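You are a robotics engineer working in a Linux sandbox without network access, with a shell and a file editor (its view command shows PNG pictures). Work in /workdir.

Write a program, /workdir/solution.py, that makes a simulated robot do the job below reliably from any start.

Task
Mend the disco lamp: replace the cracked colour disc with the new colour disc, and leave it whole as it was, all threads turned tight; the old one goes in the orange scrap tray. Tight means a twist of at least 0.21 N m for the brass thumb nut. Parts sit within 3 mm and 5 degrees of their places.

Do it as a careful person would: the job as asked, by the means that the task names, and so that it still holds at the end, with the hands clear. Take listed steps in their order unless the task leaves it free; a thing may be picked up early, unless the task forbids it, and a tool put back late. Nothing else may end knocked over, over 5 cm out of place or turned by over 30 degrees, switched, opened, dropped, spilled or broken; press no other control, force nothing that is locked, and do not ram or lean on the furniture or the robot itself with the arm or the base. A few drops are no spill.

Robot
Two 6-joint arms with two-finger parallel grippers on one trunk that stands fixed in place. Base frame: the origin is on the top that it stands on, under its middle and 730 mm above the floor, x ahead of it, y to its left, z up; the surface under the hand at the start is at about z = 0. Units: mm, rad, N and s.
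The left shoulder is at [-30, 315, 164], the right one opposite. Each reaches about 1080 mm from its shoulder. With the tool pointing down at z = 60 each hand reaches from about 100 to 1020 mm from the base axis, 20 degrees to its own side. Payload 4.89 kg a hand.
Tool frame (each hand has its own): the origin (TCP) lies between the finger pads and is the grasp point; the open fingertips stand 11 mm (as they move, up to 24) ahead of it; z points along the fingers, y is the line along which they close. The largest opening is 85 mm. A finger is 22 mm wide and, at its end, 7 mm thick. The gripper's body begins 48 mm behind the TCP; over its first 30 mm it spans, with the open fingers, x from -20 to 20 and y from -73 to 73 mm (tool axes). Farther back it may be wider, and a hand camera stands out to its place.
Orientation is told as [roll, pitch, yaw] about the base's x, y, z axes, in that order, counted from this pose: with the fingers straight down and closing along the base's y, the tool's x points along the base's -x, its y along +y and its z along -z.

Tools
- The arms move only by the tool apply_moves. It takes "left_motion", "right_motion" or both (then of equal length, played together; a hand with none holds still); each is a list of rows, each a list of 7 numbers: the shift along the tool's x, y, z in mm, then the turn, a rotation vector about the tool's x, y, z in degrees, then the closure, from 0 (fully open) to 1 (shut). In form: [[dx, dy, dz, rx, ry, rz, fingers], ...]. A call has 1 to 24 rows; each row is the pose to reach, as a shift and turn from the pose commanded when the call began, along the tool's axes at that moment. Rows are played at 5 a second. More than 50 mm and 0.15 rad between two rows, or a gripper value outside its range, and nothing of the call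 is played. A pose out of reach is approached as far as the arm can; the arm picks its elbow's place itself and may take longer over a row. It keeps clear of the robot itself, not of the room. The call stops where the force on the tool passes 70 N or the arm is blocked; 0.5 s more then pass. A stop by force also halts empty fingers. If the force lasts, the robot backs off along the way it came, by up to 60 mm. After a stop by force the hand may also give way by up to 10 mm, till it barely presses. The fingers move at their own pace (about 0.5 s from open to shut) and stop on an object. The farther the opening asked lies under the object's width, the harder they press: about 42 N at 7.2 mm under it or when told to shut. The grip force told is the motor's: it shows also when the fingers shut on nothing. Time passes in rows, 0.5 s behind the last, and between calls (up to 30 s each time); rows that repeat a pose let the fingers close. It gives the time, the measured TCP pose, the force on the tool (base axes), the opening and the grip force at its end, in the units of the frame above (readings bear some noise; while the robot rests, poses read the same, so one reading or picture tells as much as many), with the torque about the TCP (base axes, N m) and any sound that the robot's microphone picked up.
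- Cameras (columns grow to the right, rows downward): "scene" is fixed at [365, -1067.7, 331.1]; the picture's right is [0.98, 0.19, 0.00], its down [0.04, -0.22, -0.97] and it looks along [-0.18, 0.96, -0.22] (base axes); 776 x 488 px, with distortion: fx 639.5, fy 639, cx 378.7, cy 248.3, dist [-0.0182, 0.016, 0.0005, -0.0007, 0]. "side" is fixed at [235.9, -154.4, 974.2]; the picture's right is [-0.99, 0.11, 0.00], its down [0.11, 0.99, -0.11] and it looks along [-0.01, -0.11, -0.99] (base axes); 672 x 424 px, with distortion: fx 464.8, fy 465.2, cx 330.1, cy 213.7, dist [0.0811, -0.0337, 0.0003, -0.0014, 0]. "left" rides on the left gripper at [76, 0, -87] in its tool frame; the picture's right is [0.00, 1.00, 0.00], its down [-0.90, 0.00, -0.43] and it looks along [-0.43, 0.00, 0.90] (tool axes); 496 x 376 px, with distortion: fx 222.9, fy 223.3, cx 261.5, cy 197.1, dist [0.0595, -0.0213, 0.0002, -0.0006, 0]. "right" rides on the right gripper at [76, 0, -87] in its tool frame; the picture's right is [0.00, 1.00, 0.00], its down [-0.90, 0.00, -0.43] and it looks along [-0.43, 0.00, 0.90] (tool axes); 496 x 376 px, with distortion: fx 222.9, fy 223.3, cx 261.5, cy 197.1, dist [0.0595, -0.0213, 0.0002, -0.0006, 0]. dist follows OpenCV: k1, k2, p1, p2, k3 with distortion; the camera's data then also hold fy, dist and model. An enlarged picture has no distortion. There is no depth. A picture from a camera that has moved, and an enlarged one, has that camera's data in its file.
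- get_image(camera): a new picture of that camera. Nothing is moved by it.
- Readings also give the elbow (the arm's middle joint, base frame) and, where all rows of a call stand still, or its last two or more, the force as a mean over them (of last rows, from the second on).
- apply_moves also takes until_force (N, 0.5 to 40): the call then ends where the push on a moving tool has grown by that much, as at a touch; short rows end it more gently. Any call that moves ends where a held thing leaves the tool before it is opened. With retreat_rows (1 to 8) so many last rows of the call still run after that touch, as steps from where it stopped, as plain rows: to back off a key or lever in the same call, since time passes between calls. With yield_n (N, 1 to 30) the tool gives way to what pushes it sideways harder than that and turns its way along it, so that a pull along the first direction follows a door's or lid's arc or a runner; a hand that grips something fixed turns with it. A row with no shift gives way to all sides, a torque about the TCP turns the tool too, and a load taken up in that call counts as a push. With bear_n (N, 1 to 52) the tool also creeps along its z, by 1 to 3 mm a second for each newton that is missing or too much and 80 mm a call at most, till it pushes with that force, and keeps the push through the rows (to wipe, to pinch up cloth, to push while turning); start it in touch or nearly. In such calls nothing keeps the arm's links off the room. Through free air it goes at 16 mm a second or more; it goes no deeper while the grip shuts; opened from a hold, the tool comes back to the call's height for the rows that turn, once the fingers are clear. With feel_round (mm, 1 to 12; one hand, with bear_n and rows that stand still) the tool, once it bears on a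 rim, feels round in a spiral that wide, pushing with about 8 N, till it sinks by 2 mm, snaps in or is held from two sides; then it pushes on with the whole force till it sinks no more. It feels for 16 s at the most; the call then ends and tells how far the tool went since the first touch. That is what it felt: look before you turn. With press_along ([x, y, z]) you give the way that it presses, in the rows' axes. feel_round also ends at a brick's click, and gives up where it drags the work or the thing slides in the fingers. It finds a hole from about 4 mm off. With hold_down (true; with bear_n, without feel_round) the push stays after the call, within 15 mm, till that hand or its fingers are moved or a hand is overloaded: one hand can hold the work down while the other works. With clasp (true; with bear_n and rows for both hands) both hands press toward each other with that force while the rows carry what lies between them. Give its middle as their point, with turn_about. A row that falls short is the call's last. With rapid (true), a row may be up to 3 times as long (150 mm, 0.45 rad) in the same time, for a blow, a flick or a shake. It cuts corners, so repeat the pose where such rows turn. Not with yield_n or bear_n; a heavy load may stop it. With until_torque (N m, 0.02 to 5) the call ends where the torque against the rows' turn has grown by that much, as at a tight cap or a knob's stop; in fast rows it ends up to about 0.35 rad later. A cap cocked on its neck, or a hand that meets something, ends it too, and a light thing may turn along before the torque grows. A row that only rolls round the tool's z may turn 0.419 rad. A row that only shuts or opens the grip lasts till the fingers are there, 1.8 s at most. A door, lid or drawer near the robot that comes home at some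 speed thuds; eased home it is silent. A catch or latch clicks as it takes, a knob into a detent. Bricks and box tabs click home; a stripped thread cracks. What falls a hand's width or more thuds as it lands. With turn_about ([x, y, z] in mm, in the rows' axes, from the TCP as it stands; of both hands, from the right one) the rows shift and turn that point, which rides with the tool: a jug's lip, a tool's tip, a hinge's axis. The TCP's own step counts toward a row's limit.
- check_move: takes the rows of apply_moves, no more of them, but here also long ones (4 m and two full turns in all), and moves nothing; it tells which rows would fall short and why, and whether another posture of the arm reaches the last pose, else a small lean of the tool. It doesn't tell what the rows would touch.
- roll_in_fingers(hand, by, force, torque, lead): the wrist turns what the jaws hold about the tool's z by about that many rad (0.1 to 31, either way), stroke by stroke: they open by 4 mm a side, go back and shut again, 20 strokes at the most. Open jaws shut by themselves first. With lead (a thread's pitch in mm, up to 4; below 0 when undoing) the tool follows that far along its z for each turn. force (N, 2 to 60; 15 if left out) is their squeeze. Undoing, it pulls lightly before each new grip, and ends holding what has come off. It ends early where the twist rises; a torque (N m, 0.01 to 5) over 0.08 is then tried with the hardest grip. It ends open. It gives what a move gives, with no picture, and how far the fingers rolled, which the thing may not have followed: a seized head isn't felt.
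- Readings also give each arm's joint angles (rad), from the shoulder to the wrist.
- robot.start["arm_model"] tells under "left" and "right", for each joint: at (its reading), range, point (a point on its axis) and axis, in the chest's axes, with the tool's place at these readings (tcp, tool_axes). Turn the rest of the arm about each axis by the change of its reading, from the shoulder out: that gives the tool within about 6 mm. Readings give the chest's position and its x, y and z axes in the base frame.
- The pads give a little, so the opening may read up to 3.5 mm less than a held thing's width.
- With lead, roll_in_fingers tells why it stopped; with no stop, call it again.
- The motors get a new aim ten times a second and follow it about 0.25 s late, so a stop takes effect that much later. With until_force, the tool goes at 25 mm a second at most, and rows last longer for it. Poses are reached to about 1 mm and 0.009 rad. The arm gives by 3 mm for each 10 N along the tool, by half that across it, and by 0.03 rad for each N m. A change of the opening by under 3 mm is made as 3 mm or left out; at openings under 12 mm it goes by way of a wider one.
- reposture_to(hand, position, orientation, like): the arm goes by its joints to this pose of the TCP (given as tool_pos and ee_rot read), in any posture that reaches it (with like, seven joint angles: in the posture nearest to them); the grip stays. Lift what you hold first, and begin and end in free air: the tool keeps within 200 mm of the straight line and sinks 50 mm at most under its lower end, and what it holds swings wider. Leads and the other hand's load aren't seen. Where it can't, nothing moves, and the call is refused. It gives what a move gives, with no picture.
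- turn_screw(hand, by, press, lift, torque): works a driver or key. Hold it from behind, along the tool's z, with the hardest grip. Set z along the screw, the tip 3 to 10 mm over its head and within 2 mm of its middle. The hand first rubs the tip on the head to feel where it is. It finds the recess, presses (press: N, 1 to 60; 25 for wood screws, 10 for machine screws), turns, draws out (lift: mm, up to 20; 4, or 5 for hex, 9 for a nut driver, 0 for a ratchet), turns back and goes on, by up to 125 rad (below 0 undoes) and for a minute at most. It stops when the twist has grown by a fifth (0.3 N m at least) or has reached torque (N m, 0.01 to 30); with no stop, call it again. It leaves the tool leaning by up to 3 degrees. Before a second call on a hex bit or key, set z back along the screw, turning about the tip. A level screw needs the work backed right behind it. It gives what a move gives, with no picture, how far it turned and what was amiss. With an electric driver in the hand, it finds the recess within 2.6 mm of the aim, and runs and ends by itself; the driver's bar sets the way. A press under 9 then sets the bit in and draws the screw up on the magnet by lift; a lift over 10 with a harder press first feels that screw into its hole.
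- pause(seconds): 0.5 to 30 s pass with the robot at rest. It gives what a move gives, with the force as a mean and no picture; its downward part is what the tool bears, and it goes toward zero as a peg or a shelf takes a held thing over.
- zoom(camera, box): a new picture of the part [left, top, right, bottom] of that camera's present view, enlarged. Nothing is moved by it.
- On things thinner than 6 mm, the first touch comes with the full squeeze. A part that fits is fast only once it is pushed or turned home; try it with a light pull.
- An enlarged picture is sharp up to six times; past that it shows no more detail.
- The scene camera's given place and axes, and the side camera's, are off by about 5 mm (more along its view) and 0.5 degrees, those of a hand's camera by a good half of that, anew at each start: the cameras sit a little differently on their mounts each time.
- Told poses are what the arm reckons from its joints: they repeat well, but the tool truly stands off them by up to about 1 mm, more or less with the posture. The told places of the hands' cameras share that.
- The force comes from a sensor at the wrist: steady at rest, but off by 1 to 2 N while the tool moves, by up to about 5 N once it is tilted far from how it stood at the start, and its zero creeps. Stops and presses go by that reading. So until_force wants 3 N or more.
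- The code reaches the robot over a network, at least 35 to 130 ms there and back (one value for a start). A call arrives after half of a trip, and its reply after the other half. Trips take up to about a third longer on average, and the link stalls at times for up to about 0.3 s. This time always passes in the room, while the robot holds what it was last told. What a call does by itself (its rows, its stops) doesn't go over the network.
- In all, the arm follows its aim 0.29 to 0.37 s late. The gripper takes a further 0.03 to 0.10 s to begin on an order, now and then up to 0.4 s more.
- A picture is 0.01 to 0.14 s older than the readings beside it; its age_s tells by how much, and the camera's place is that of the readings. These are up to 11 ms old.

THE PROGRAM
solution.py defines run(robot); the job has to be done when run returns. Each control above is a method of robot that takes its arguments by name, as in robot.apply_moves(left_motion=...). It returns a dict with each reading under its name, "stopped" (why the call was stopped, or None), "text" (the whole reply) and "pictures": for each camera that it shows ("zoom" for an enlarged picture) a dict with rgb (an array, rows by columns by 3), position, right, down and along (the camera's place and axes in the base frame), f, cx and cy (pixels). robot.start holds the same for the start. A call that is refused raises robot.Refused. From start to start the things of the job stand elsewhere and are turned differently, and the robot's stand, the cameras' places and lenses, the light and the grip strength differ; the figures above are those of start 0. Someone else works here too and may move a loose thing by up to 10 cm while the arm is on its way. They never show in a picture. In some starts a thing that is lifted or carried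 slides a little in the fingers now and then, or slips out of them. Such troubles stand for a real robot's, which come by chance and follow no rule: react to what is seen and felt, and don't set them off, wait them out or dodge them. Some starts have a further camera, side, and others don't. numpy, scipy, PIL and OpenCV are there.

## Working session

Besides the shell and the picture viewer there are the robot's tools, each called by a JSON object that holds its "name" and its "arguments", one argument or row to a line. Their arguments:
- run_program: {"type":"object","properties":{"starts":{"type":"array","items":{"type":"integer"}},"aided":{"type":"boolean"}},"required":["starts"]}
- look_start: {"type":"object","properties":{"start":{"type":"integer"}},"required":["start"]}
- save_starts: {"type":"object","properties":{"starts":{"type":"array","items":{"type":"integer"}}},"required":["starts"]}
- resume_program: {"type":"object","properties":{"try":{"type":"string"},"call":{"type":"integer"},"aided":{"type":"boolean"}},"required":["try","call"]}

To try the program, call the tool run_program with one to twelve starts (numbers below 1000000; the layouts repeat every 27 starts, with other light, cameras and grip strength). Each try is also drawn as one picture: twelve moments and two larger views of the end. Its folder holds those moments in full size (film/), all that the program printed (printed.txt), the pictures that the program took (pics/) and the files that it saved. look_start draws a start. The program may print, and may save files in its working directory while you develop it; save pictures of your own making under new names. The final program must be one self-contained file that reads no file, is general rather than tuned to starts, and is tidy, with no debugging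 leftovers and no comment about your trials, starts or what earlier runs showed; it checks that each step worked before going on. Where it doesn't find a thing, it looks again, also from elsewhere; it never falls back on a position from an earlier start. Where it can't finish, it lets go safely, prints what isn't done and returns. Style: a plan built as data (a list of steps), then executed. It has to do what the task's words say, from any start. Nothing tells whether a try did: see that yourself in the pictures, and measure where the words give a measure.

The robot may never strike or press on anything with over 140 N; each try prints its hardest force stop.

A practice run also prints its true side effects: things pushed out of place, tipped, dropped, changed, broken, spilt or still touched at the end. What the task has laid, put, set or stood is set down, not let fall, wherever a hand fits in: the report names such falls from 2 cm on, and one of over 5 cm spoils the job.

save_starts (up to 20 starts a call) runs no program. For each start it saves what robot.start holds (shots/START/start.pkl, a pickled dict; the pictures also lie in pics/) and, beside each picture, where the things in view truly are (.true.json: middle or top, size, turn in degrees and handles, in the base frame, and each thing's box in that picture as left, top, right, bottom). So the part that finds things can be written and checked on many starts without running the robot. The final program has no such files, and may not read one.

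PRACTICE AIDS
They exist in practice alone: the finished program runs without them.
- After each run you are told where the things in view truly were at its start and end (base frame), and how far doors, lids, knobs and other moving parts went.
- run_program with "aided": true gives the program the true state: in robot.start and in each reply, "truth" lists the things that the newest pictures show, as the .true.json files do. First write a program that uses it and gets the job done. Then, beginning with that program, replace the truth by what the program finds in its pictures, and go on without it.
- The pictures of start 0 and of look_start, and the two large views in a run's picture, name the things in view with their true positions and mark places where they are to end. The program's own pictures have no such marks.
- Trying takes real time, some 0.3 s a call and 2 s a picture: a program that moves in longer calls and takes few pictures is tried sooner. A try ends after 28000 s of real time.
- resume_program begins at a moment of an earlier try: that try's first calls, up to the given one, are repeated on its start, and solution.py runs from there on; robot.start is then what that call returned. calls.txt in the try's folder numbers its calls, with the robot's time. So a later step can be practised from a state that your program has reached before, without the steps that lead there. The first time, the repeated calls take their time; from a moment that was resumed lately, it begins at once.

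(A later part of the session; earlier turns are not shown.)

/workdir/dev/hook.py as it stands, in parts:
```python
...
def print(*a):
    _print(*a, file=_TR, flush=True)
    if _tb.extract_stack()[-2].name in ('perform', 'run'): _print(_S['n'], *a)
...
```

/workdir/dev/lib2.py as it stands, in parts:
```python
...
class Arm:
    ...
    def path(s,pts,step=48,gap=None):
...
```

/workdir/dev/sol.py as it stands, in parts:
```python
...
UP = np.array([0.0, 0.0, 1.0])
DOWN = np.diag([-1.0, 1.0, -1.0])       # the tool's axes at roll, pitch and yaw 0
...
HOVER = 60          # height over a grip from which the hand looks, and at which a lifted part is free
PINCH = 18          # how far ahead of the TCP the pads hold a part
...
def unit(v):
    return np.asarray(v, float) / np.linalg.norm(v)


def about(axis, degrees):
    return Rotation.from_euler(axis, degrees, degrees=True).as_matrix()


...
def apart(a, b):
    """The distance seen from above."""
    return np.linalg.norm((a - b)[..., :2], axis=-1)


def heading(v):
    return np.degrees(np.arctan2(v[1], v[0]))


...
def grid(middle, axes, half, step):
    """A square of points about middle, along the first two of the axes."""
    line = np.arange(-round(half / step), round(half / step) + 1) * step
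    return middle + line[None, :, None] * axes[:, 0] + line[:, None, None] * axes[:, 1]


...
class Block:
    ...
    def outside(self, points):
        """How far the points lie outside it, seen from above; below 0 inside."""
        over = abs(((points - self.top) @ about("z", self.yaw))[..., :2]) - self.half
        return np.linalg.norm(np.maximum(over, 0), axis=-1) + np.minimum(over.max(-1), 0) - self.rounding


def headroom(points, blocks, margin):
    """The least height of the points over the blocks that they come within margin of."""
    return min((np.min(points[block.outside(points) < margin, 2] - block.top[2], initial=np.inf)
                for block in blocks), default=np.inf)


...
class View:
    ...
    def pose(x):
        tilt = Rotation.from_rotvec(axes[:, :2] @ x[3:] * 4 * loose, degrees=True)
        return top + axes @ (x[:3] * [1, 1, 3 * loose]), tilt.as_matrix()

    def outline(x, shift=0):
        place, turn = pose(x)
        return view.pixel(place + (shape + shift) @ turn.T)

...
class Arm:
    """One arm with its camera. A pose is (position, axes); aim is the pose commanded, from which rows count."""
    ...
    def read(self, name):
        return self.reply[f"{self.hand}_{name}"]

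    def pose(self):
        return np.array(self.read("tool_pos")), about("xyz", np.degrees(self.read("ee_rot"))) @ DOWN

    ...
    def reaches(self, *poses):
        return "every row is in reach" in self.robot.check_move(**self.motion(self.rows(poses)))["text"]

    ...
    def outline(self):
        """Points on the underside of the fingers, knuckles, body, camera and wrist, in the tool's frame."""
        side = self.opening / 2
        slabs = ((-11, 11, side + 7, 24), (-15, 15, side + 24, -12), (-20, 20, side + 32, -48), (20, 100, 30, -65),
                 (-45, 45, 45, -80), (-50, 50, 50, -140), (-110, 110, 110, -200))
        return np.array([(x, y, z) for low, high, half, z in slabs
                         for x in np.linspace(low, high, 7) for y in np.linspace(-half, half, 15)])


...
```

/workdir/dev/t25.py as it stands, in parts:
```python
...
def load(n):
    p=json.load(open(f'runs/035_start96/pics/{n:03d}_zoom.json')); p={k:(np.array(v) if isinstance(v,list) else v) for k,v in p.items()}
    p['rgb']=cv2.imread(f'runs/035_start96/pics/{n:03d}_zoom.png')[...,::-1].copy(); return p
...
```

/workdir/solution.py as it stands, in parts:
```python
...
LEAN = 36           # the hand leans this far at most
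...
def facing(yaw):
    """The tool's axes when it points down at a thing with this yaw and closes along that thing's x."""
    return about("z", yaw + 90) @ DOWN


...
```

```bash
cd /workdir && sed -n 284,480p dev/part2.py
```

```text
        """Hover over a part, looking until it is seen right under the hand."""
        for _ in range(3):
            top, axis = part.top, part.axis
            position, axes = self.grasp(part) or (top + part.kind.grip * UP, facing(part.yaw))
            hover = position + HOVER * axis
            hover[2] += max(10 - headroom(hover + self.arm.outline() @ axes.T, self.blocks(but=part), 3), 0)
            if not self.arm.reaches((hover, axes)):
                return False
            self.travel(hover, axes)
            if not self.sight(part):
                return False
            if apart(top, part.top) < 5 and angle(axis, part.axis) < 4:
                return True
        return False

    def stands_at(self, part, top, yaw):
        """Go and see whether a lost part stands at a place."""
        part.suspect(top, yaw)
        if self.approach(part):
            return True
        part.suspect(top, yaw)
        return False

    def candidates(self, part, middle, reach):
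        """The two likeliest places of a lost round part by what has changed, and the two likeliest by its shape."""
        kind, view, changed, shaped = part.kind, self.arm.look(middle, reach), [], []
        for level, on_lamp in ((BOARD[2], False), (self.ground(self.lamp.top)[2], True)):
            top = np.r_[middle[:2], level + kind.foot]
            change = change_scores(self.overview, self.earlier, top - kind.foot / 2 * UP, kind.bulk[0][2], 2 * reach)
            shape = ring_scores(view, kind.rings, top, UP, reach, reach / 170)
            for hits, (places, score) in ((changed, change), (shaped, shape)):
                score[(self.board.outside(places) > 70) | ((self.lamp.outside(places) < 0) != on_lamp)] = 0
                score[self.occupied(places) | (apart(places, 0) < TRUNK)] = 0
                for _ in range(2):
                    hits.append((score.max(), *places[score.argmax()]))
                    score[apart(places, places[score.argmax()]) < 20 + kind.bulk[0][2]] = 0
        return [[self.ground(np.array(place)) + kind.foot * UP for score, *place in sorted(hits)[:-3:-1] if score > 0]
                for hits in (changed, shaped)]

    def search_round(self, part, middle, reach):
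        """Search round a point for a round part, first standing and then toppled."""
        changed, shaped = self.candidates(part, middle, reach)
        if any(self.stands_at(part, top, self.lamp.yaw) for top in distinct(shaped[:1] + changed + shaped[1:], 6)):
            return True
        fits = [self.sight_fallen(part, place) for place in distinct(changed + shaped[:1] + [middle], 10)]
        for top, axis, share in sorted(fits, key=lambda fit: -fit.share):
            if share >= FALLEN and angle(axis, UP) > TOPPLED:
                self.note(part, top, self.lamp.yaw, axis)
                return True
            if share >= FALLEN and self.stands_at(part, top, self.lamp.yaw):
                return True
        return False

    def search_plate(self, guard, middle, reach):
        """Search round a point for the guard, on the board and on the lamp."""
        for level, on_lamp in ((BOARD[2] + GUARD.foot, False), (GUARD.seat, True)):
            plate, contrast = find_block([self.overview], "purple", [(*PLATE, level)], middle, reach,
                                         self.lamp.yaw + np.arange(-90, 90, 3))
            if contrast > 0.25 and (self.lamp.outside(plate.top) < 0) == on_lamp:
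                if self.stands_at(guard, plate.top, plate.yaw):
                    return True
        return False

    def search(self, part):
        """Search for a part that is not where it was: on its seat, near its last place, then all over the board."""
        search = self.search_plate if part.kind is GUARD else self.search_round
        last, seat = part.top, self.seat(part) + part.kind.proud * UP
        if last is not None and apart(last, seat) < 130 and self.stands_at(part, seat, self.lamp.yaw):
            return
        part.suspect(last, self.lamp.yaw)
        for shift in (0, -150, 150):
            self.survey(shift)
            if search(part, *((last, 150) if last is not None and not shift else (self.board.top, 320))):
                return
        part.suspect(last, self.lamp.yaw)
        raise Mishap(f"the {part.name} is not found")

    def find(self, part):
        """End hovering, open, over a part that stands upright; if need be, search for it and stand it up."""
        for _ in range(12):
            self.arm.opening = part.kind.opening
            if angle(part.axis, UP) > TOPPLED:
                self.turn_up(part)
            elif not part.lost and self.approach(part):
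                return
            else:
                self.search(part)
        raise Mishap(f"the {part.name} does not stand")

    # Carrying

    def holding(self):
        return self.arm.read("width") > self.arm.opening + 3

    def move(self, *poses, **options):
        done = self.arm.go(*poses, **options)
        if self.held and not self.holding():
            raise Mishap(f"the {self.held.name} has left the fingers")
        return done

    def travel(self, position, axes):
        """Go to a pose by a level way that takes the hand and its load over everything."""
        outline = self.arm.outline()
        if self.held:
            (top, axis), (length, width, rounding, _) = self.hold, self.held.kind.bulk[0]
            spread = grid(np.zeros(3), np.diag([width + rounding, length + rounding, 0]), 1, 0.2).reshape(-1, 3)
            outline = np.vstack([outline, top - self.held.kind.foot * axis + spread @ swing(-UP, axis).T])
        start, end = (self.arm.aim[0] * [1, 1, 0], self.arm.aim[1]), (position * [1, 1, 0], axes)
        points = np.vstack([p + outline @ a.T for p, a in [start, *between(start, end, 10)]])
        room = min(headroom(points, self.blocks(), 12), points[:, 2].min() - TRAY[2])
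        height = max(self.arm.aim[0][2], position[2], 12 - room)
        up, over = ((p + height * UP, a) for p, a in (start, end))
        self.move(up, up, over, over, (position, axes))
        self.arm.settle()

    def has_room(self, part, position, axes):
        """Whether the open hand can come down to a pose at a part, in reach and clear of all but what bears it."""
        points = position + self.arm.outline() @ axes.T
        blocks = [block for block in self.blocks(but=part) if block.outside(position + PINCH * axes[:, 2]) > 0]
        beyond = self.board.outside(points) - max(self.board.outside(position), 0)
        return (headroom(points, blocks, 3) > 2 and all(points[:, 2] + 10 > 2 * (beyond - 35))
                and self.arm.reaches((position + HOVER * UP, axes), (position - 8 * UP, axes)))

    def grasp(self, part):
        """The pose for taking a part that has room: as central, upright and unturned as may be."""
        turns = (0,) if part.kind is GUARD else (0, 30, -30, 60, -60, 90, -90)
        for offset, lean, turn in product(OFFSETS, (0, 10, 20, 28, -15), turns):
            axes = swing(UP, part.axis) @ facing(part.yaw + turn) @ about("y", lean)
            rise = part.kind.grip - PINCH + 9 * np.sin(np.radians(abs(lean)))
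            position = part.top + rise * part.axis + axes @ [offset, 0, -PINCH]
            if self.has_room(part, position, axes):
                return position, axes
        return None

    def turning(self, part, spot):
        """The poses for taking a toppled part by its widest piece and setting it on a spot, as upright as may be.

        Where the fingers have no room to close square to its axis, they take it askew and only carry it there.
        """
        radius, *ends = part.kind.pieces[0]
        middle, turns = part.top - np.mean(ends) * part.axis, sorted(range(-105, 106, 15), key=abs)
        ways = []
        for turn, lean, offset in product(turns, np.linspace(-LEAN, LEAN, 5), OFFSETS):
            x, y, z = part.axis @ facing(self.lamp.yaw + turn)
            askew = abs(y) > 0.14
            tilt = 0 if askew else np.degrees(np.arctan2(-x, -z))
            rank = askew, abs(offset), max(abs(tilt - lean) - LEAN, 12), abs(lean), abs(turn)
            ways.append((rank, turn, lean, offset, tilt))
        for _, turn, lean, offset, tilt in sorted(ways):
            axes = facing(self.lamp.yaw + turn) @ about("y", lean)
            position = middle + axes @ [offset, 0, radius / 3 - PINCH]
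            lowest = (position + self.arm.outline() @ axes.T)[:, 2].min()
            position[2] += max(self.ground(middle)[2] + 1.5 - lowest, 0)
            if not self.has_room(part, position, axes):
                continue
            for end_turn in sorted(turns, key=lambda other: abs(other - turn)):
                end_axes = facing(self.lamp.yaw + end_turn) @ about("y", np.clip(lean - tilt, -LEAN, LEAN))
                carry = end_axes @ axes.T
                end = lying(part.kind, spot, carry @ part.axis) + carry @ (position - part.top), end_axes
                if self.has_room(part, *end):
                    return (position, axes), end
        return None

    def turn_up(self, part):
        """Set a toppled part down on a free spot, turned toward upright as far as the hand can lean."""
        arm, spot, width = self.arm, self.free_spot(part), 2 * part.kind.pieces[0][0]
        opening = arm.opening = min(width + 12, FULL)
        ways = self.turning(part, spot)
        if not ways:
            self.crowded = part
            raise Mishap(f"there is no room to stand the {part.name} up")
        start, end = ways
        part.suspect(part.top, part.yaw)
        self.travel(start[0] + HOVER * UP, start[1])
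        if not arm.go(start, step=5, until_force=6):
            raise Mishap(f"the fingers met something on the way to the toppled {part.name}")
        arm.set_opening(width / 2)
        if not self.holding() or not arm.shift(HOVER * UP, step=5, until_force=PULL):
            raise Mishap(f"the fingers missed the toppled {part.name}")
        arm.go((np.r_[start[0][:2], 200], start[1]))
        self.travel(end[0] + 25 * UP, end[1])
        arm.shift(-40 * UP, step=3, until_force=3)
        arm.set_opening(arm.read("width") + 5)
        arm.set_opening(opening)
        arm.shift(1.5 * HOVER * UP, step=20)
        self.stands_at(part, spot + part.kind.foot * UP, self.lamp.yaw)

    def reach_for(self, part, wrist=None):
        """Find a part and bring the open fingers down round it, if asked with the wrist rolled to an angle."""
        self.find(part)
        grasp = self.grasp(part)
        if grasp is None:
            self.crowded = part
            raise Mishap(f"there is no room to take the {part.name}")
        self.move((grasp[0] + HOVER * part.axis, grasp[1]))
        if wrist is not None:
            self.arm.roll_to(wrist)
```

```bash
cd /workdir && sed -n 1,200p dev/part1.py; cat dev/t24.py; ls runs | tail -5
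```

```text
"""Mends the disco lamp: takes it apart down to the cracked disc, scraps that and builds it up with the new one.

Lengths are in mm and angles in degrees. The lamp's own frame has its origin on the table under the spindle,
x through the two studs and y away from the robot.
"""
from collections import namedtuple
from contextlib import suppress
from dataclasses import dataclass, field
from functools import cached_property
from itertools import product

import cv2
import numpy as np
from scipy.optimize import least_squares
from scipy.spatial.transform import Rotation

PLAN = [
    ("find_lamp",),
    ("calibrate",),
    ("find", "new disc"),
    ("unscrew", "right nut"),
    ("set_aside", "right nut"),
    ("unscrew", "left nut"),
    ("set_aside", "left nut"),
    ("set_aside", "guard"),
    ("set_aside", "dome"),
    ("set_aside", "cap"),
    ("scrap", "cracked disc"),
    ("fit", "new disc"),
    ("fit", "cap"),
    ("fit", "dome"),
    ("fit", "guard"),
    ("fit", "left nut"),
    ("tighten", "left nut"),
    ("fit", "right nut"),
    ("tighten", "right nut"),
    ("check_scrap", "cracked disc"),
    ("inspect",),
]
TRIES = 6

UP = np.array([0.0, 0.0, 1.0])
DOWN = np.diag([-1.0, 1.0, -1.0])       # the tool's axes at roll, pitch and yaw 0
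ALL, NEAR = (0, 360), (-60, 60)


@dataclass(frozen=True)
class Kind:
    """A sort of part. Its heights count from its top, which is the face that the camera measures."""

    rings: tuple        # its round edges: radius, depth under the top, arc that shows (0 is the camera's side)
    pieces: tuple       # its cylinders and bores, the widest first: radius, depths of the upper and the lower end
    bulk: tuple         # its blocks, the widest first: half length, half width, rounding, height
    foot: float         # depth of its foot
    seat: float         # height of its top on the whole lamp
    grip: float         # height of the TCP when it is held
    opening: float      # opening that passes over it
    squeeze: float      # opening asked to hold it
    width: float        # opening read while it is held
    hood: tuple = ()    # its clear cylinders, which bear it but do not show
    oval: float = 0     # share by which the grip narrows it
    proud: float = 0    # how far over its seat it rests before it is screwed down
    press: float = 0    # force (N) that snaps it home


NUT = Kind(rings=((3.33, 0, ALL), (13.2, 0, ALL)),
           pieces=((13.5, 0, 12), (8, 12, 18), (3.33, 0, 18)), bulk=((0, 0, 14, 0),),
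           foot=18, seat=83, grip=14, opening=37, squeeze=18, width=27, proud=6)
GUARD = Kind(rings=((4, 0, ALL),),
             pieces=(), bulk=((86, 46, 0, 0), (7, 46, 0, 74)),
             foot=4, seat=65, grip=82, opening=32, squeeze=0, width=14)
DOME = Kind(rings=((36, 0, ALL), (26.6, 0, ALL)),
            pieces=((36, 0, 7.2), (26.6, 0, 7.2)), hood=((28, -30, 0), (15, -52, 0)),
            bulk=((0, 0, 36, 0), (0, 0, 30, 55)),
            foot=7.2, seat=61.2, grip=25, opening=82, squeeze=50, width=56.5, oval=0.032)
CAP = Kind(rings=((6, 0, ALL), (7.5, 1.55, ALL), (7.5, 16, NEAR)),
           pieces=((7.5, 1.55, 16), (6, 0, 8), (3.2, 8, 16)), bulk=((0, 0, 8, 0),),
           foot=16, seat=96.8, grip=11, opening=30, squeeze=0, width=15, press=20)
DISC = Kind(rings=((3.4, 0, ALL), (9, 0, ALL), (9, 14.8, NEAR), (22.25, 14.8, ALL)),
            pieces=((23.5, 14.85, 18), (9, 0, 14.85), (3.4, 0, 18)), bulk=((0, 0, 24, 0),),
            foot=18, seat=80.3, grip=12, opening=30, squeeze=8, width=17.4)     # the squeeze spares the spindle

STUD_RINGS = ((2, 0, ALL),)
STUD_X, STUD_TOP, SPINDLE_TOP = 68, 77, 91
HOUSING, TRAY, BOARD = (95, 55, 54), (55, 55, 31), (280, 120, 9)    # half length, half width, height
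TRAY_FLOOR = 13
TRUNK = 130         # nothing is searched for this near to the robot's axis
PLATE = GUARD.bulk[0][:2]

# Each part's kind, its x on the lamp, and where beside the lamp it is best set aside.
PARTS = {
    "right nut": (NUT, STUD_X, (195, 125)),
    "left nut": (NUT, -STUD_X, (-150, 140)),
    "guard": (GUARD, 0, (-20, 116)),
    "dome": (DOME, 0, (122, 118)),
    "cap": (CAP, 0, (250, 125)),
    "cracked disc": (DISC, 0, (-220, 130)),
    "new disc": (DISC, 0, (-160, 80)),
}

HOVER = 60          # height over a grip from which the hand looks, and at which a lifted part is free
PINCH = 18          # how far ahead of the TCP the pads hold a part
OFFSETS = (0, 4, -4, 7, -7)             # how far off the middle of the pads a part may be taken
SEEN, KNOWN, CLEAR = 0.42, 0.66, 0.85   # shares of its edges that show a part: where expected, elsewhere, exactly
FALLEN = 0.58       # share of its outline that shows a toppled part
TOPPLED = 14        # tilt from which a part has to be stood up
PULL = 10           # force (N) with which a part is drawn at most: less than the lamp weighs
FULL = 85           # the largest opening
STROKE = 166        # the wrist rolls this far to either side
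LEAN = 36           # the hand leans this far at most
PITCH = 1.0
TRAVEL = PITCH * 2 * STROKE / 360       # how far a nut goes in one stroke
TIGHT = 0.38        # twist (N m) to which the nuts are turned, safely over the 0.21 asked


class Mishap(Exception):
    """A step did not work."""


# Geometry

def unit(v):
    return np.asarray(v, float) / np.linalg.norm(v)


def about(axis, degrees):
    return Rotation.from_euler(axis, degrees, degrees=True).as_matrix()


def swing(a, b):
    """The least rotation that takes direction a to direction b."""
    n = np.cross(a, b)
    size = np.linalg.norm(n)
    return Rotation.from_rotvec(n / max(size, 1e-12) * np.arctan2(size, a @ b)).as_matrix()


def angle(a, b):
    return np.degrees(np.arctan2(np.linalg.norm(np.cross(a, b)), a @ b))


def apart(a, b):
    """The distance seen from above."""
    return np.linalg.norm((a - b)[..., :2], axis=-1)


def heading(v):
    return np.degrees(np.arctan2(v[1], v[0]))


def facing(yaw):
    """The tool's axes when it points down at a thing with this yaw and closes along that thing's x."""
    return about("z", yaw + 90) @ DOWN


def grid(middle, axes, half, step):
    """A square of points about middle, along the first two of the axes."""
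    line = np.arange(-round(half / step), round(half / step) + 1) * step
    return middle + line[None, :, None] * axes[:, 0] + line[:, None, None] * axes[:, 1]


def distinct(points, gap):
    """The points that lie more than gap from all before them."""
    return [point for i, point in enumerate(points) if all(apart(point, other) > gap for other in points[:i])]


def between(start, end, step):
    """Evenly spaced poses (position, axes) that lead from start to end."""
    turn = Rotation.from_matrix(start[1].T @ end[1]).as_rotvec()
    count = max(1, int(np.ceil(max(np.linalg.norm(end[0] - start[0]) / step, np.linalg.norm(turn) / 0.14))))
    return [(start[0] + share * (end[0] - start[0]), start[1] @ Rotation.from_rotvec(share * turn).as_matrix())
            for share in np.arange(1, count + 1) / count]


@dataclass
class Block:
    """An upright box with rounded corners, placed by the middle of its top."""

    top: np.ndarray
    yaw: float
    half: tuple
    rounding: float = 0

    def at(self, x, y, z):
        """A point given from the table under the block's middle."""
        return self.top * [1, 1, 0] + about("z", self.yaw) @ [x, y, z]

    def outside(self, points):
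        """How far the points lie outside it, seen from above; below 0 inside."""
        over = abs(((points - self.top) @ about("z", self.yaw))[..., :2]) - self.half
        return np.linalg.norm(np.maximum(over, 0), axis=-1) + np.minimum(over.max(-1), 0) - self.rounding


def headroom(points, blocks, margin):
    """The least height of the points over the blocks that they come within margin of."""
    return min((np.min(points[block.outside(points) < margin, 2] - block.top[2], initial=np.inf)
                for block in blocks), default=np.inf)


# Seeing

import sys; sys.path.insert(0,'dev')
from sol import *
from multiprocessing import Pool
class FakeArm(Arm):
    def __init__(s): s.opening=43
    def reaches(s,*p): return True
def job(stage):
    j=Job.__new__(Job); j.parts={n:Part(n,*d,fitted=n!='new disc',lost=n=='new disc') for n,d in PARTS.items()}
    j.arm=FakeArm(); j.held=None; j.tray=j.board=None; j.place_lamp(np.array([250,80,0.]),-90)
    j.tray=Block(j.lamp.at(210,-5,TRAY[2]),-90,TRAY[:2]); j.board=Block(j.lamp.at(0,50,9),-90,BOARD[:2])
    return j
def one(a):
    x,y,h,tilt=a; j=job(0); p=j.parts['right nut']; p.fitted=False
    g=j.ground(j.lamp.at(x,y,0)); axis=about('yz',[tilt,h])@UP
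    p.top,p.axis,p.yaw=lying(NUT,g,axis),axis,-90
    if tilt==0: j.arm.opening=37; return j.grasp(p) is not None
    j.arm.opening=min(27+MARGIN,FULL); return j.turning(p,j.lamp.at(195,125,9)) is not None
MARGIN=int(sys.argv[1]) if len(sys.argv)>1 else 16
rng=np.random.default_rng(0); j=job(0); S={'plate':[],'board':[]}
while min(map(len,S.values()))<60:
    x,y=rng.uniform(-20,150),rng.uniform(-90,120); P=j.lamp.at(x,y,0); r=11.5
    if abs(x)<84 and abs(y)<44 and np.hypot(x,y)>28.5+r and np.hypot(x-68,y)>2+r and abs(x)>7+r: k='plate'
    elif j.lamp.outside(P)>r and j.lamp.outside(P)<45 and j.tray.outside(P)>r and j.board.outside(P)<0: k='board'
    else: continue
    if len(S[k])<60: S[k].append((x,y,rng.uniform(0,360)))
with Pool(2) as Q:
    print('case 96',one((48,8,103,90)),one((47,8,95,90)))
    for k,L in S.items():
        for tilt in (0,90,180):
            r=Q.map(one,[(*a,tilt) for a in L]); print(k,tilt,f'{np.mean(r):.2f}',[(round(a[0]),round(a[1])) for a,o in zip(L,r) if not o][:14],flush=True)
035_start94
035_start95
035_start96
035_start97
036_start96
```

```bash
cd /workdir && ls shots | head -3; python3 - <<'E'
import pickle,glob,numpy as np
np.set_printoptions(precision=2,suppress=True,linewidth=150)
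for f in sorted(glob.glob('shots/*/start.pkl'))[:2]:
    s=pickle.load(open(f,'rb'))
    print(f,s['chest position'] if 'chest position' in s else [k for k in s if 'chest' in k])
    for h in ('left','right'):
        m=s['arm_model'][h]
        print(h,{k:np.array(v) for k,v in m.items() if k!='range'})
E
grep -n -B6 -A3 "forearm" runs/036_start96/trace.txt | cut -c1-420 | head -40
```

```text
0
1
10
shots/0/start.pkl [-0.0, 0.2, 164.0]
left {'at': array([0.71, 0.12, 0.  , 1.46, 1.58, 1.57, 0.71]), 'point': array([[ 60. , 420. ,   0. ],
       [-29.6, 315. ,   0. ],
       [-29.6, 315. ,   0. ],
       [ 95. , 380.9, 421.8],
       [393.2, 126.4, 417.4],
       [310.7,  29.8, 417.4],
       [386.8, -35.1, 317.4]]), 'axis': array([[ 0.  ,  0.  , -1.  ],
       [ 0.65,  0.76,  0.  ],
       [ 0.  ,  0.  ,  0.  ],
       [ 0.65,  0.76,  0.  ],
       [-0.65, -0.76,  0.  ],
       [ 0.76, -0.65, -0.  ],
       [ 0.  ,  0.  ,  1.  ]]), 'slides': array([False, False, False, False, False, False, False]), 'tcp': array([386.7, -35.1, 175.4]), 'tool_axes': array([[-1., -0.,  0.],
       [-0.,  1., -0.],
       [-0., -0., -1.]])}
right {'at': array([-0.6 , -0.6 ,  0.  ,  2.  ,  1.4 ,  1.57, -0.6 ]), 'point': array([[  60. , -420. ,    0. ],
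       [ 137.6, -305.9,    0. ],
       [ 137.6, -305.9,    0. ],
       [-134.7, -279.2,  350.7],
       [ 184.7, -496.3,  418.1],
       [ 256.1, -391.2,  418.1],
       [ 338.6, -447.3,  317.9]]), 'axis': array([[ 0.  ,  0.  ,  1.  ],
       [ 0.56,  0.83,  0.  ],
       [ 0.  ,  0.  ,  0.  ],
       [ 0.56,  0.83,  0.  ],
       [-0.56, -0.83,  0.  ],
       [-0.83,  0.56,  0.  ],
       [-0.  ,  0.  , -1.  ]]), 'slides': array([False, False, False, False, False, False, False]), 'tcp': array([ 338.4, -447.1,  175.8]), 'tool_axes': array([[-1., -0.,  0.],
       [-0.,  1.,  0.],
       [-0.,  0., -1.]])}
shots/1/start.pkl [-0.0, 0.1, 164.0]
left {'at': array([0.63, 0.28, 0.  , 1.44, 1.72, 1.57, 0.63]), 'point': array([[ 60. , 420. ,   0. ],
       [-21. , 308.3,   0. ],
       [-21. , 308.3,   0. ],
       [152.3, 344.5, 408. ],
       [466.2, 116.9, 350.2],
       [391.6,  14.1, 350.2],
       [472.6, -44.6, 250.1]]), 'axis': array([[ 0.  ,  0.  , -1.  ],
       [ 0.59,  0.81,  0.  ],
       [ 0.  ,  0.  ,  0.  ],
       [ 0.59,  0.81,  0.  ],
       [-0.59, -0.81,  0.  ],
       [ 0.81, -0.59, -0.  ],
       [ 0.  ,  0.  ,  1.  ]]), 'slides': array([False, False, False, False, False, False, False]), 'tcp': array([472.5, -44.6, 108.1]), 'tool_axes': array([[-1., -0.,  0.],
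       [-0.,  1., -0.],
       [-0., -0., -1.]])}
right {'at': array([-0.67, -0.16,  0.  ,  1.78,  1.62,  1.57, -0.67]), 'point': array([[  60. , -420. ,    0. ],
       [ 145.6, -311.7,    0. ],
       [ 145.6, -311.7,    0. ],
       [  11.2, -372.5,  419.6],
       [ 318.4, -615.3,  399.3],
       [ 397.1, -515.7,  399.3],
       [ 475.6, -577.7,  299.4]]), 'axis': array([[ 0.  ,  0.  ,  1.  ],
       [ 0.62,  0.78,  0.  ],
       [ 0.  ,  0.  ,  0.  ],
       [ 0.62,  0.78,  0.  ],
       [-0.62, -0.78,  0.  ],
       [-0.78,  0.62, -0.  ],
       [ 0.  , -0.  , -1.  ]]), 'slides': array([False, False, False, False, False, False, False]), 'tcp': array([ 475.7, -577.7,  157.3]), 'tool_axes': array([[-1., -0., -0.],
       [-0.,  1., -0.],
       [ 0., -0., -1.]])}
172-254 914s find/turn_up/travel [377.1 -85.6  96.8] [ -0.   0. -90.] F [ 0.   0.2 -0.2] T 0.01 w 39.3
173-255 917s reach_for/find/turn_up [377.4 -85.   36.4] [  0.   0. -90.] F [ 0.4 -0.1  0.2] T 0.01 w 39.3
174-256 918s reach_for/find/turn_up [377.3 -85.   36.5] [  0.   0. -90.] F [0.3 0.3 0.8] T 0.0 w 26.0
175-257 921s reach_for/find/turn_up [377.1 -84.8  96.9] [  0.   0. -90.] F [ 0.2  0.2 -0.5] T -0.02 w 26.0
176-258 923s reach_for/find/turn_up [377.  -85.1 200.6] [  0.   0. -90.] F [-0.4  0.2 -1.4] T -0.02 w 26.0
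177-259 926s find/turn_up/travel [ 373.7 -132.5   58.4] [  0. -36. -75.] F [0.1 0.1 0.3] T -0.07 w 26.0
178:260 927s reach_for/find/turn_up [ 374.5 -132.8   49.8] [  0. -36. -75.] F [-0.4  0.5  0.3] T -0.04 w 26.0 stopped in row 6 (left hand): the arm was blocked (forearm on somethin
179:unscrew right nut: stopped in row 6 (left hand): the arm was blocked (forearm on something outside); the commanded pose is now the measured one
180-261 928s let_go [ 374.6 -132.8   49.9] [  0. -36. -75.] F [-0.1  0.4  0.6] T -0.06 w 36.0
181-262 930s let_go [ 374.6 -132.9  110.3] [  0. -36. -75.] F [ 0.6 -0.6  0.6] T -0.1 w 36.0
182-263 930s let_go [ 374.6 -133.   110.3] [-19. -32. -41.] F [0.1 0.  1.2] T -0.08 w 36.0
```

```bash
cd /workdir && cp dev/part1.py dev/part1_v5.py && cp dev/part2.py dev/part2_v5.py && python3 - <<'E'
p='dev/part2.py'; s=open(p).read()
old='''        points = position + self.arm.outline() @ axes.T
        blocks = [block for block in self.blocks(but=part) if block.outside(position + PINCH * axes[:, 2]) > 0]
        beyond = self.board.outside(points) - max(self.board.outside(position), 0)
        return (headroom(points, blocks, 3) > 2 and all(points[:, 2] + 10 > 2 * (beyond - 35))
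                and self.arm.reaches((position + HOVER * UP, axes), (position - 8 * UP, axes)))
'''
new='''        points = position + self.arm.outline() @ axes.T
        joints = grid(position - WRIST[2] * axes[:, 2], axes * WRIST, 1, 0.1).reshape(-1, 3)
        blocks = [block for block in self.blocks(but=part) if block.outside(position + PINCH * axes[:, 2]) > 0]
        beyond = self.board.outside(points) - max(self.board.outside(position), 0)
        return (headroom(points, blocks, 3) > 2 and headroom(joints, blocks, 20) > 2
                and all(points[:, 2] + 10 > 2 * (beyond - 35))
                and self.arm.reaches((position + HOVER * UP, axes), (position - 8 * UP, axes)))
'''
assert s.count(old)==1; open(p,'w').write(s.replace(old,new))
p='dev/part1.py'; s=open(p).read()
old='''OFFSETS = (0, 4'''
new='''WRIST = (130, 190, 190)                 # the wrist's joints: their reach along the tool's x and y, and how far back
OFFSETS = (0, 4'''
assert s.count(old)==1; s=s.replace(old,new)
s=s.replace("FALLEN = 0.58 ","FALLEN = 0.56 ")
open(p,'w').write(s)
E
./build.sh && cat build.sh && awk 'length>120' solution.py && cat dev/sol.py | head -20 && time python3 dev/t24.py 12
```

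```text
1239 solution.py
#!/bin/bash
# build.sh [dev]
cd /workdir; cat dev/part1.py dev/part2.py > dev/sol.py
if [ "$1" = dev ]; then cat dev/sol.py dev/hook.py $2 > solution.py; else cp dev/sol.py solution.py; fi
python3 -c "import ast,sys; ast.parse(open('solution.py').read())" && wc -l solution.py
"""Mends the disco lamp: takes it apart down to the cracked disc, scraps that and builds it up with the new one.

Lengths are in mm and angles in degrees. The lamp's own frame has its origin on the table under the spindle,
x through the two studs and y away from the robot.
"""
from collections import namedtuple
from contextlib import suppress
from dataclasses import dataclass, field
from functools import cached_property
from itertools import product

import cv2
import numpy as np
from scipy.optimize import least_squares
from scipy.spatial.transform import Rotation

PLAN = [
    ("find_lamp",),
    ("calibrate",),
    ("find", "new disc"),
case 96 True True
plate 0 0.98 [(-19, 40)]
plate 90 0.97 [(36, -17), (-19, 40)]
plate 180 0.77 [(41, 30), (24, -39), (29, 33), (33, -33), (29, -42), (30, -32), (44, 9), (48, 15), (24, -38), (-20, 43), (76, -16), (30, -34), (36, -17), (-19, 40)]
board 0 0.93 [(42, -68), (-19, 72), (30, 71), (10, 67)]
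board 90 0.90 [(-6, 85), (42, -68), (-19, 72), (30, 71), (10, 67), (55, 72)]
board 180 0.77 [(-6, 85), (42, -68), (-9, 87), (50, 82), (11, 95), (-19, 72), (47, 93), (30, 71), (59, 83), (10, 67), (70, 87), (88, 76), (55, 72), (110, 39)]
real	2m2.771s
user	3m46.367s
sys	0m0.210s
```

```bash
cd /workdir && mkdir -p /tmp/old && cat dev/part1_v5.py dev/part2_v5.py > /tmp/old/sol.py && sed "s#sys.path.insert(0,'dev')#sys.path.insert(0,'/tmp/old')#; s/for tilt in (0,90,180)/for tilt in (180,)/" dev/t24.py > /tmp/old/t24.py && time python3 /tmp/old/t24.py 12
```

```text
case 96 True True
plate 180 0.93 [(24, -38), (-20, 43), (36, -17), (-19, 40)]
board 180 0.90 [(-6, 85), (42, -68), (-9, 87), (-19, 72), (30, 71), (10, 67)]
real	0m28.313s
user	0m49.805s
sys	0m0.127s
```

```bash
cd /workdir && python3 - <<'E'
p='dev/part2.py'; s=open(p).read()
old='''        joints = grid(position - WRIST[2] * axes[:, 2], axes * WRIST, 1, 0.1).reshape(-1, 3)
'''
assert s.count(old)==1; s=s.replace(old,'')
old='headroom(joints, blocks, 20) > 2'
assert s.count(old)==1; s=s.replace(old,'headroom(self.arm.joints(position, axes), blocks, 50) > 2')
old='''                         for x in np.linspace(low, high, 7) for y in np.linspace(-half, half, 15)])
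'''
new=old+'''
    def joints(self, position, axes):
        """Points under the wrist's inner joints and the forearm's end when the hand is at a pose."""
        middle, side = position - 242 * axes[:, 2], np.sign(self.base[1])
        skew = np.degrees(np.arctan2(133, apart(middle, self.base)))
        across = about("z", heading(middle - self.base) + side * skew)[:, 1]
        inner = middle + 100 * unit(np.cross(across, axes[:, 2]))
        return inner + np.outer(np.linspace(0, 140, 8), side * across) - 60 * UP
'''
assert s.count(old)==1; s=s.replace(old,new)
open(p,'w').write(s)
p='dev/part1.py'; s=open(p).read()
old='''WRIST = (130, 190, 190)                 # the wrist's joints: their reach along the tool's x and y, and how far back
'''
assert s.count(old)==1; s=s.replace(old,'')
open(p,'w').write(s)
E
./build.sh && awk 'length>120' solution.py; sed -i 's/def __init__(s): s.opening=43/def __init__(s): s.opening=43; s.base=np.array([60,420,0.])/' dev/t24.py
python3 - <<'E'
import sys; sys.path.insert(0,'/workdir/dev')
from sol import *
np.set_printoptions(precision=1,suppress=True)
a=Arm.__new__(Arm); a.base=np.array([60,420,0.])
print(a.joints(np.array([386.6,-35.1,339.4]),DOWN)[[0,-1]], 'true W2 310.7 29.8 581; W1 393 126')
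print(a.joints(np.array([374.5,-132.8,49.8]),about('xyz',[0,-36,-75])@DOWN)[[0,-1]])
a.base=np.array([60,-420,0.])
print(a.joints(np.array([338.5,-447.2,339.7]),DOWN)[[0,-1]], 'true W2 256 -391; W1 185 -496')
E
time python3 dev/t24.py 12
```

```text
1245 solution.py
[[311.1  30.5 521.4]
 [402.9 136.2 521.4]] true W2 310.7 29.8 581; W1 393 126
[[273.4  61.1 133.8]
 [365.9 166.2 133.8]]
[[ 252.8 -395.7  521.7]
 [ 180.7 -515.7  521.7]] true W2 256 -391; W1 185 -496
case 96 True True
plate 0 0.98 [(-19, 40)]
plate 90 0.97 [(36, -17), (-19, 40)]
plate 180 0.83 [(41, 30), (29, 33), (30, -32), (44, 9), (48, 15), (24, -38), (-20, 43), (30, -34), (36, -17), (-19, 40)]
board 0 0.93 [(42, -68), (-19, 72), (30, 71), (10, 67)]
board 90 0.90 [(-6, 85), (42, -68), (-19, 72), (30, 71), (10, 67), (55, 72)]
board 180 0.77 [(-6, 85), (42, -68), (-9, 87), (50, 82), (11, 95), (-19, 72), (47, 93), (30, 71), (59, 83), (10, 67), (70, 87), (88, 76), (55, 72), (110, 39)]
real	2m5.098s
user	3m47.978s
sys	0m0.180s
```

```bash
cd /workdir && python3 - <<'E'
p='dev/part2.py'; s=open(p).read()
old='''            for end_turn in sorted(turns, key=lambda other: abs(other - turn)):
                end_axes = facing(self.lamp.yaw + end_turn) @ about("y", np.clip(lean - tilt, -LEAN, LEAN))
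'''
new='''            for most, end_turn in product((LEAN, LEAN - 10), sorted(turns, key=lambda other: abs(other - turn))):
                end_axes = facing(self.lamp.yaw + end_turn) @ about("y", np.clip(lean - tilt, -most, most))
'''
assert s.count(old)==1; s=s.replace(old,new)
open(p,'w').write(s)
E
./build.sh && awk 'length>120' solution.py; sed "s/for tilt in (0,90,180)/for tilt in (180,)/" dev/t24.py > dev/t24b.py; time python3 dev/t24b.py 12; cat dev/x5.py
```

```text
1245 solution.py
case 96 True True
plate 180 0.93 [(24, -38), (-20, 43), (36, -17), (-19, 40)]
board 180 0.90 [(-6, 85), (42, -68), (-9, 87), (-19, 72), (30, 71), (10, 67)]


def run(robot):
    robot = _Proxy(robot); st = dict(robot.start)
    st['arm_model'] = {'left': {'point': [[60, 420, 0]]}, 'right': {'point': [[60, -420, 0]]}}
    st['pictures'] = {h: robot._r.get_image(camera=h)['pictures'][h] for h in ('left', 'right')}
    robot.__dict__['start'] = st; job = Job(robot); _S['job'] = job
    job.arm = job.arms[0]; job.arm.fix = np.array(FIX) / [1, 1, 1, 57, 57, 57]; job.arm.opening = 37
    job.place_lamp(np.array([250, 80, 0.]), -90)
    job.place_lamp(np.array([250.54, 79.86, 54.0]), -90.08); P = job.parts
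    job.note(P['new disc'], np.array([289, 286, 27.]), -90)
    P['right nut'].suspect(np.array([250, 12, 83.]), -90)
    job.arm.roll_to(0); job.survey()
    for step in PLAN[3:]:
        if not job.perform(*step): _print('failed', step); break
    _pk.dump(_LOG, open('log.pkl', 'wb'))
FIX = [1.776, 0.154, 0.128, -0.313, -0.058, -0.042]
real	0m27.173s
user	0m49.839s
sys	0m0.106s
```

```bash
cd /workdir && ./build.sh dev dev/x5.py
```

```text
1327 solution.py
```

{"name": "resume_program", "arguments": {
  "try": "035_start96",
  "call": 322
}}

```text
start 96: the program ran to its end; ended at 1402 s after 548 calls; force stops 0; side effects: none; picture: runs/037_start96/film.png
truly, at the start (base frame, mm): new colour disc middle [289.0, 286.0, 18.0], turned -34.0 degrees; prism dome middle [250.0, 80.0, 85.0], turned -90.0 degrees; purple dome guard middle [250.0, 80.0, 100.0], turned -90.0 degrees; red spindle cap middle [250.0, 80.0, 89.0], turned -90.0 degrees; brass thumb nut middle [250.0, 148.0, 74.0], turned -90.0 degrees; brass thumb nut middle [250.0, 12.0, 74.0], turned -90.0 degrees; cracked colour disc middle [250.0, 80.0, 71.0], turned -90.0 degrees; disco scrap top [245.0, -130.0, 13.0], turned -90.0 degrees; disco lamp leaflet middle [585.0, 147.0, 133.0], turned -81.0 degrees; disco lamp housing middle [250.0, 80.0, 50.0], turned -90.0 degrees; disco lamp board middle [300.0, 80.0, 15.0], turned -90.0 degrees; orange scrap tray middle [245.0, -130.0, 20.0], turned -90.0 degrees
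truly, at the end (base frame, mm): new colour disc middle [251.0, 80.0, 71.0], turned -33.0 degrees; prism dome middle [252.0, 79.0, 85.0], turned -89.0 degrees; purple dome guard middle [252.0, 80.0, 100.0], turned -90.0 degrees; red spindle cap middle [251.0, 80.0, 89.0], turned -90.0 degrees; brass thumb nut middle [251.0, 148.0, 74.0], turned -156.0 degrees; brass thumb nut middle [251.0, 12.0, 74.0], turned 23.0 degrees; cracked colour disc middle [246.0, -134.0, 22.0], turned -97.0 degrees; disco scrap top [246.0, -131.0, 13.0], turned -90.0 degrees; disco lamp housing middle [251.0, 80.0, 50.0], turned -90.0 degrees; disco lamp board middle [301.0, 79.0, 15.0], turned -90.0 degrees; disco lamp leaflet middle [585.0, 147.0, 133.0], turned -81.0 degrees; orange scrap tray middle [246.0, -131.0, 20.0], turned -90.0 degrees
    12 candidates right nut [[[296.0, -96.0, 31.0], [192.0, -164.0, 31.0]], [[260.0, 36.0, 83.0], [197.0, -84.0, 31.0]]] true []
    40 fallen r13.5 views 4 at [296. -96.  13.] -> [301.86 -93.7   28.31] tilt 65 head 0 q0.40 4s 
    49 fallen r13.5 views 2 at [ 192. -164.   13.] -> [ 172.12 -151.35   25.69] tilt 110 head -172 q0.45 2s 
    62 fallen r13.5 views 4 at [259.71  35.82  65.  ] -> [261.46  39.92  78.5 ] tilt 90 head 75 q0.60 4s 
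    75 fallen r13.5 views 4 at [250.  12.  65.] -> [258.05  28.1   63.  ] tilt 180 head 0 q0.45 3s 
    94 candidates right nut [[[376.0, -114.0, 27.0], [254.0, 38.0, 83.0]], [[382.0, -114.0, 27.0], [288.0, -172.0, 31.0]]] true []
    118 fallen r13.5 views 4 at [ 376.27 -114.25    9.  ] -> [ 385.79 -111.47   22.5 ] tilt 90 head 30 q0.65 3s 
    131 fallen r13.5 views 4 at [254.27  37.75  65.  ] -> [243.9   62.52  86.04] tilt 105 head 94 q0.33 4s
```

```bash
cd /workdir && ./build.sh && ls runs | tail -2
```

```text
1245 solution.py
036_start96
037_start96
```

```bash
cd /workdir && grep -v "^ *[0-9]* \(fallen\|candidates\)" runs/037_start96/printed.txt | cut -c1-200 | head -20; grep -n "stopped\|: the" runs/037_start96/trace.txt | grep -v "as asked\|asked" | cut -c1-250 | head -20; grep -c . solution.py; grep -n "_Proxy\|truth" solution.py
```

```text
35:41 check left hand would fall short: row 1 (row 1: the arm would meet the other arm; short by 13.0 mm and 0.14 rad; no clear posture reaches the last pose from
36:42 check left hand would fall short: row 1 (row 1: the arm would meet the other arm; short by 23.0 mm and 0.14 rad; no clear posture reaches the last pose from
59:84 654s reach_for/find/turn_up [ 367.3 -121.8   37.4] [  0. -26.  30.] F [0.5 0.4 1.5] T -0.02 w 26.0 stopped in row 11 (left hand): the force on the tool changed by as muc
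97:140 743s reach_for/find/turn_up [ 343.9 -110.3   34.8] [  -0.  -36. -105.] F [ 0.2 -0.2  1.2] T -0.06 w 26.0 stopped in row 11 (left hand): the force on the tool changed by as muc
120:169 780s set_aside/put_down/lower [354.4 -98.3  41.1] [-0.  0. -0.] F [-0.1 -0.2  1. ] T 0.01 w 28.1 stopped in row 14 (left hand): the force on the tool changed by as muc
159:208 879s set_aside/put_down/lower [389.7 229.7  40.7] [-0. -0.  0.] F [0.3 0.3 0.2] T 0.0 w 27.5 stopped in row 14 (left hand): the force on the tool changed by as muc
178:228 903s set_aside/put_down/lower [366.5  99.2  95.9] [-0.  0.  0.] F [0.8 0.7 0.1] T 0.0 w 13.9 stopped in row 14 (left hand): the force on the tool changed by as muc
197:247 931s set_aside/put_down/lower [369.3 306.3  42.1] [-0. -0.  0.] F [ 0.1 -0.2  1.2] T -0.01 w 55.6 stopped in row 14 (left hand): the force on the tool changed by as muc
216:266 958s set_aside/put_down/lower [ 377.7 -170.3   35.7] [ 0.  0. -0.] F [ 0.5  0.5 -0.3] T 0.0 w 14.8 stopped in row 14 (left hand): the force on the tool changed by as muc
236:285 988s scrap/put_down/lower [ 245.9 -133.1   42.3] [0. 0. 0.] F [-0.1 -0.4  0.5] T 0.0 w 17.7 stopped in row 14 (left hand): the force on the tool changed by as muc
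261:309 1021s fit/lower [252.3  80.   91.4] [-0. -0.  0.] F [0.4 0.2 0.8] T -0.01 w 17.7 stopped in row 23 (left hand): the force on the tool changed by as muc
283:331 1051s fit/lower [251.1  80.  109.1] [-0. -0.  0.] F [0.1 0.1 0.7] T -0.02 w 14.8 stopped in row 22 (left hand): the force on the tool changed by as muc
312:360 1088s fit/lower [252.3  79.7  86.6] [ 0. -0.  0.] F [ 0.8 -0.2  0.3] T 0.0 w 55.6 stopped in row 22 (left hand): the force on the tool changed by as muc
334:383 1116s fit/lower [251.8  79.7 147.1] [ 0. -0.  0.] F [0.4 0.  0.5] T -0.01 w 13.9 stopped in row 22 (left hand): the force on the tool changed by as muc
355:405 1145s fit/lower [251.2 147.5 108.1] [-0. -0.  0.] F [ 0.3 -0.5 -1.7] T -0.03 w 28.1 stopped in row 21 (left hand): the force on the tool changed by as muc
356:406 1146s fit/lower [251.1 147.9 102.2] [-0. -0.  0.] F [ 0.  -0.3  0.8] T -0.02 w 27.5 stopped in row 4 (left hand): the force on the tool changed by as much
415:469 1272s fit/lower [253.3  12.  102.9] [-0.  0.  0.] F [0.2 0.3 1.4] T -0.02 w 28.1 stopped in row 22 (left hand): the force on the tool changed by as muc
1069
```

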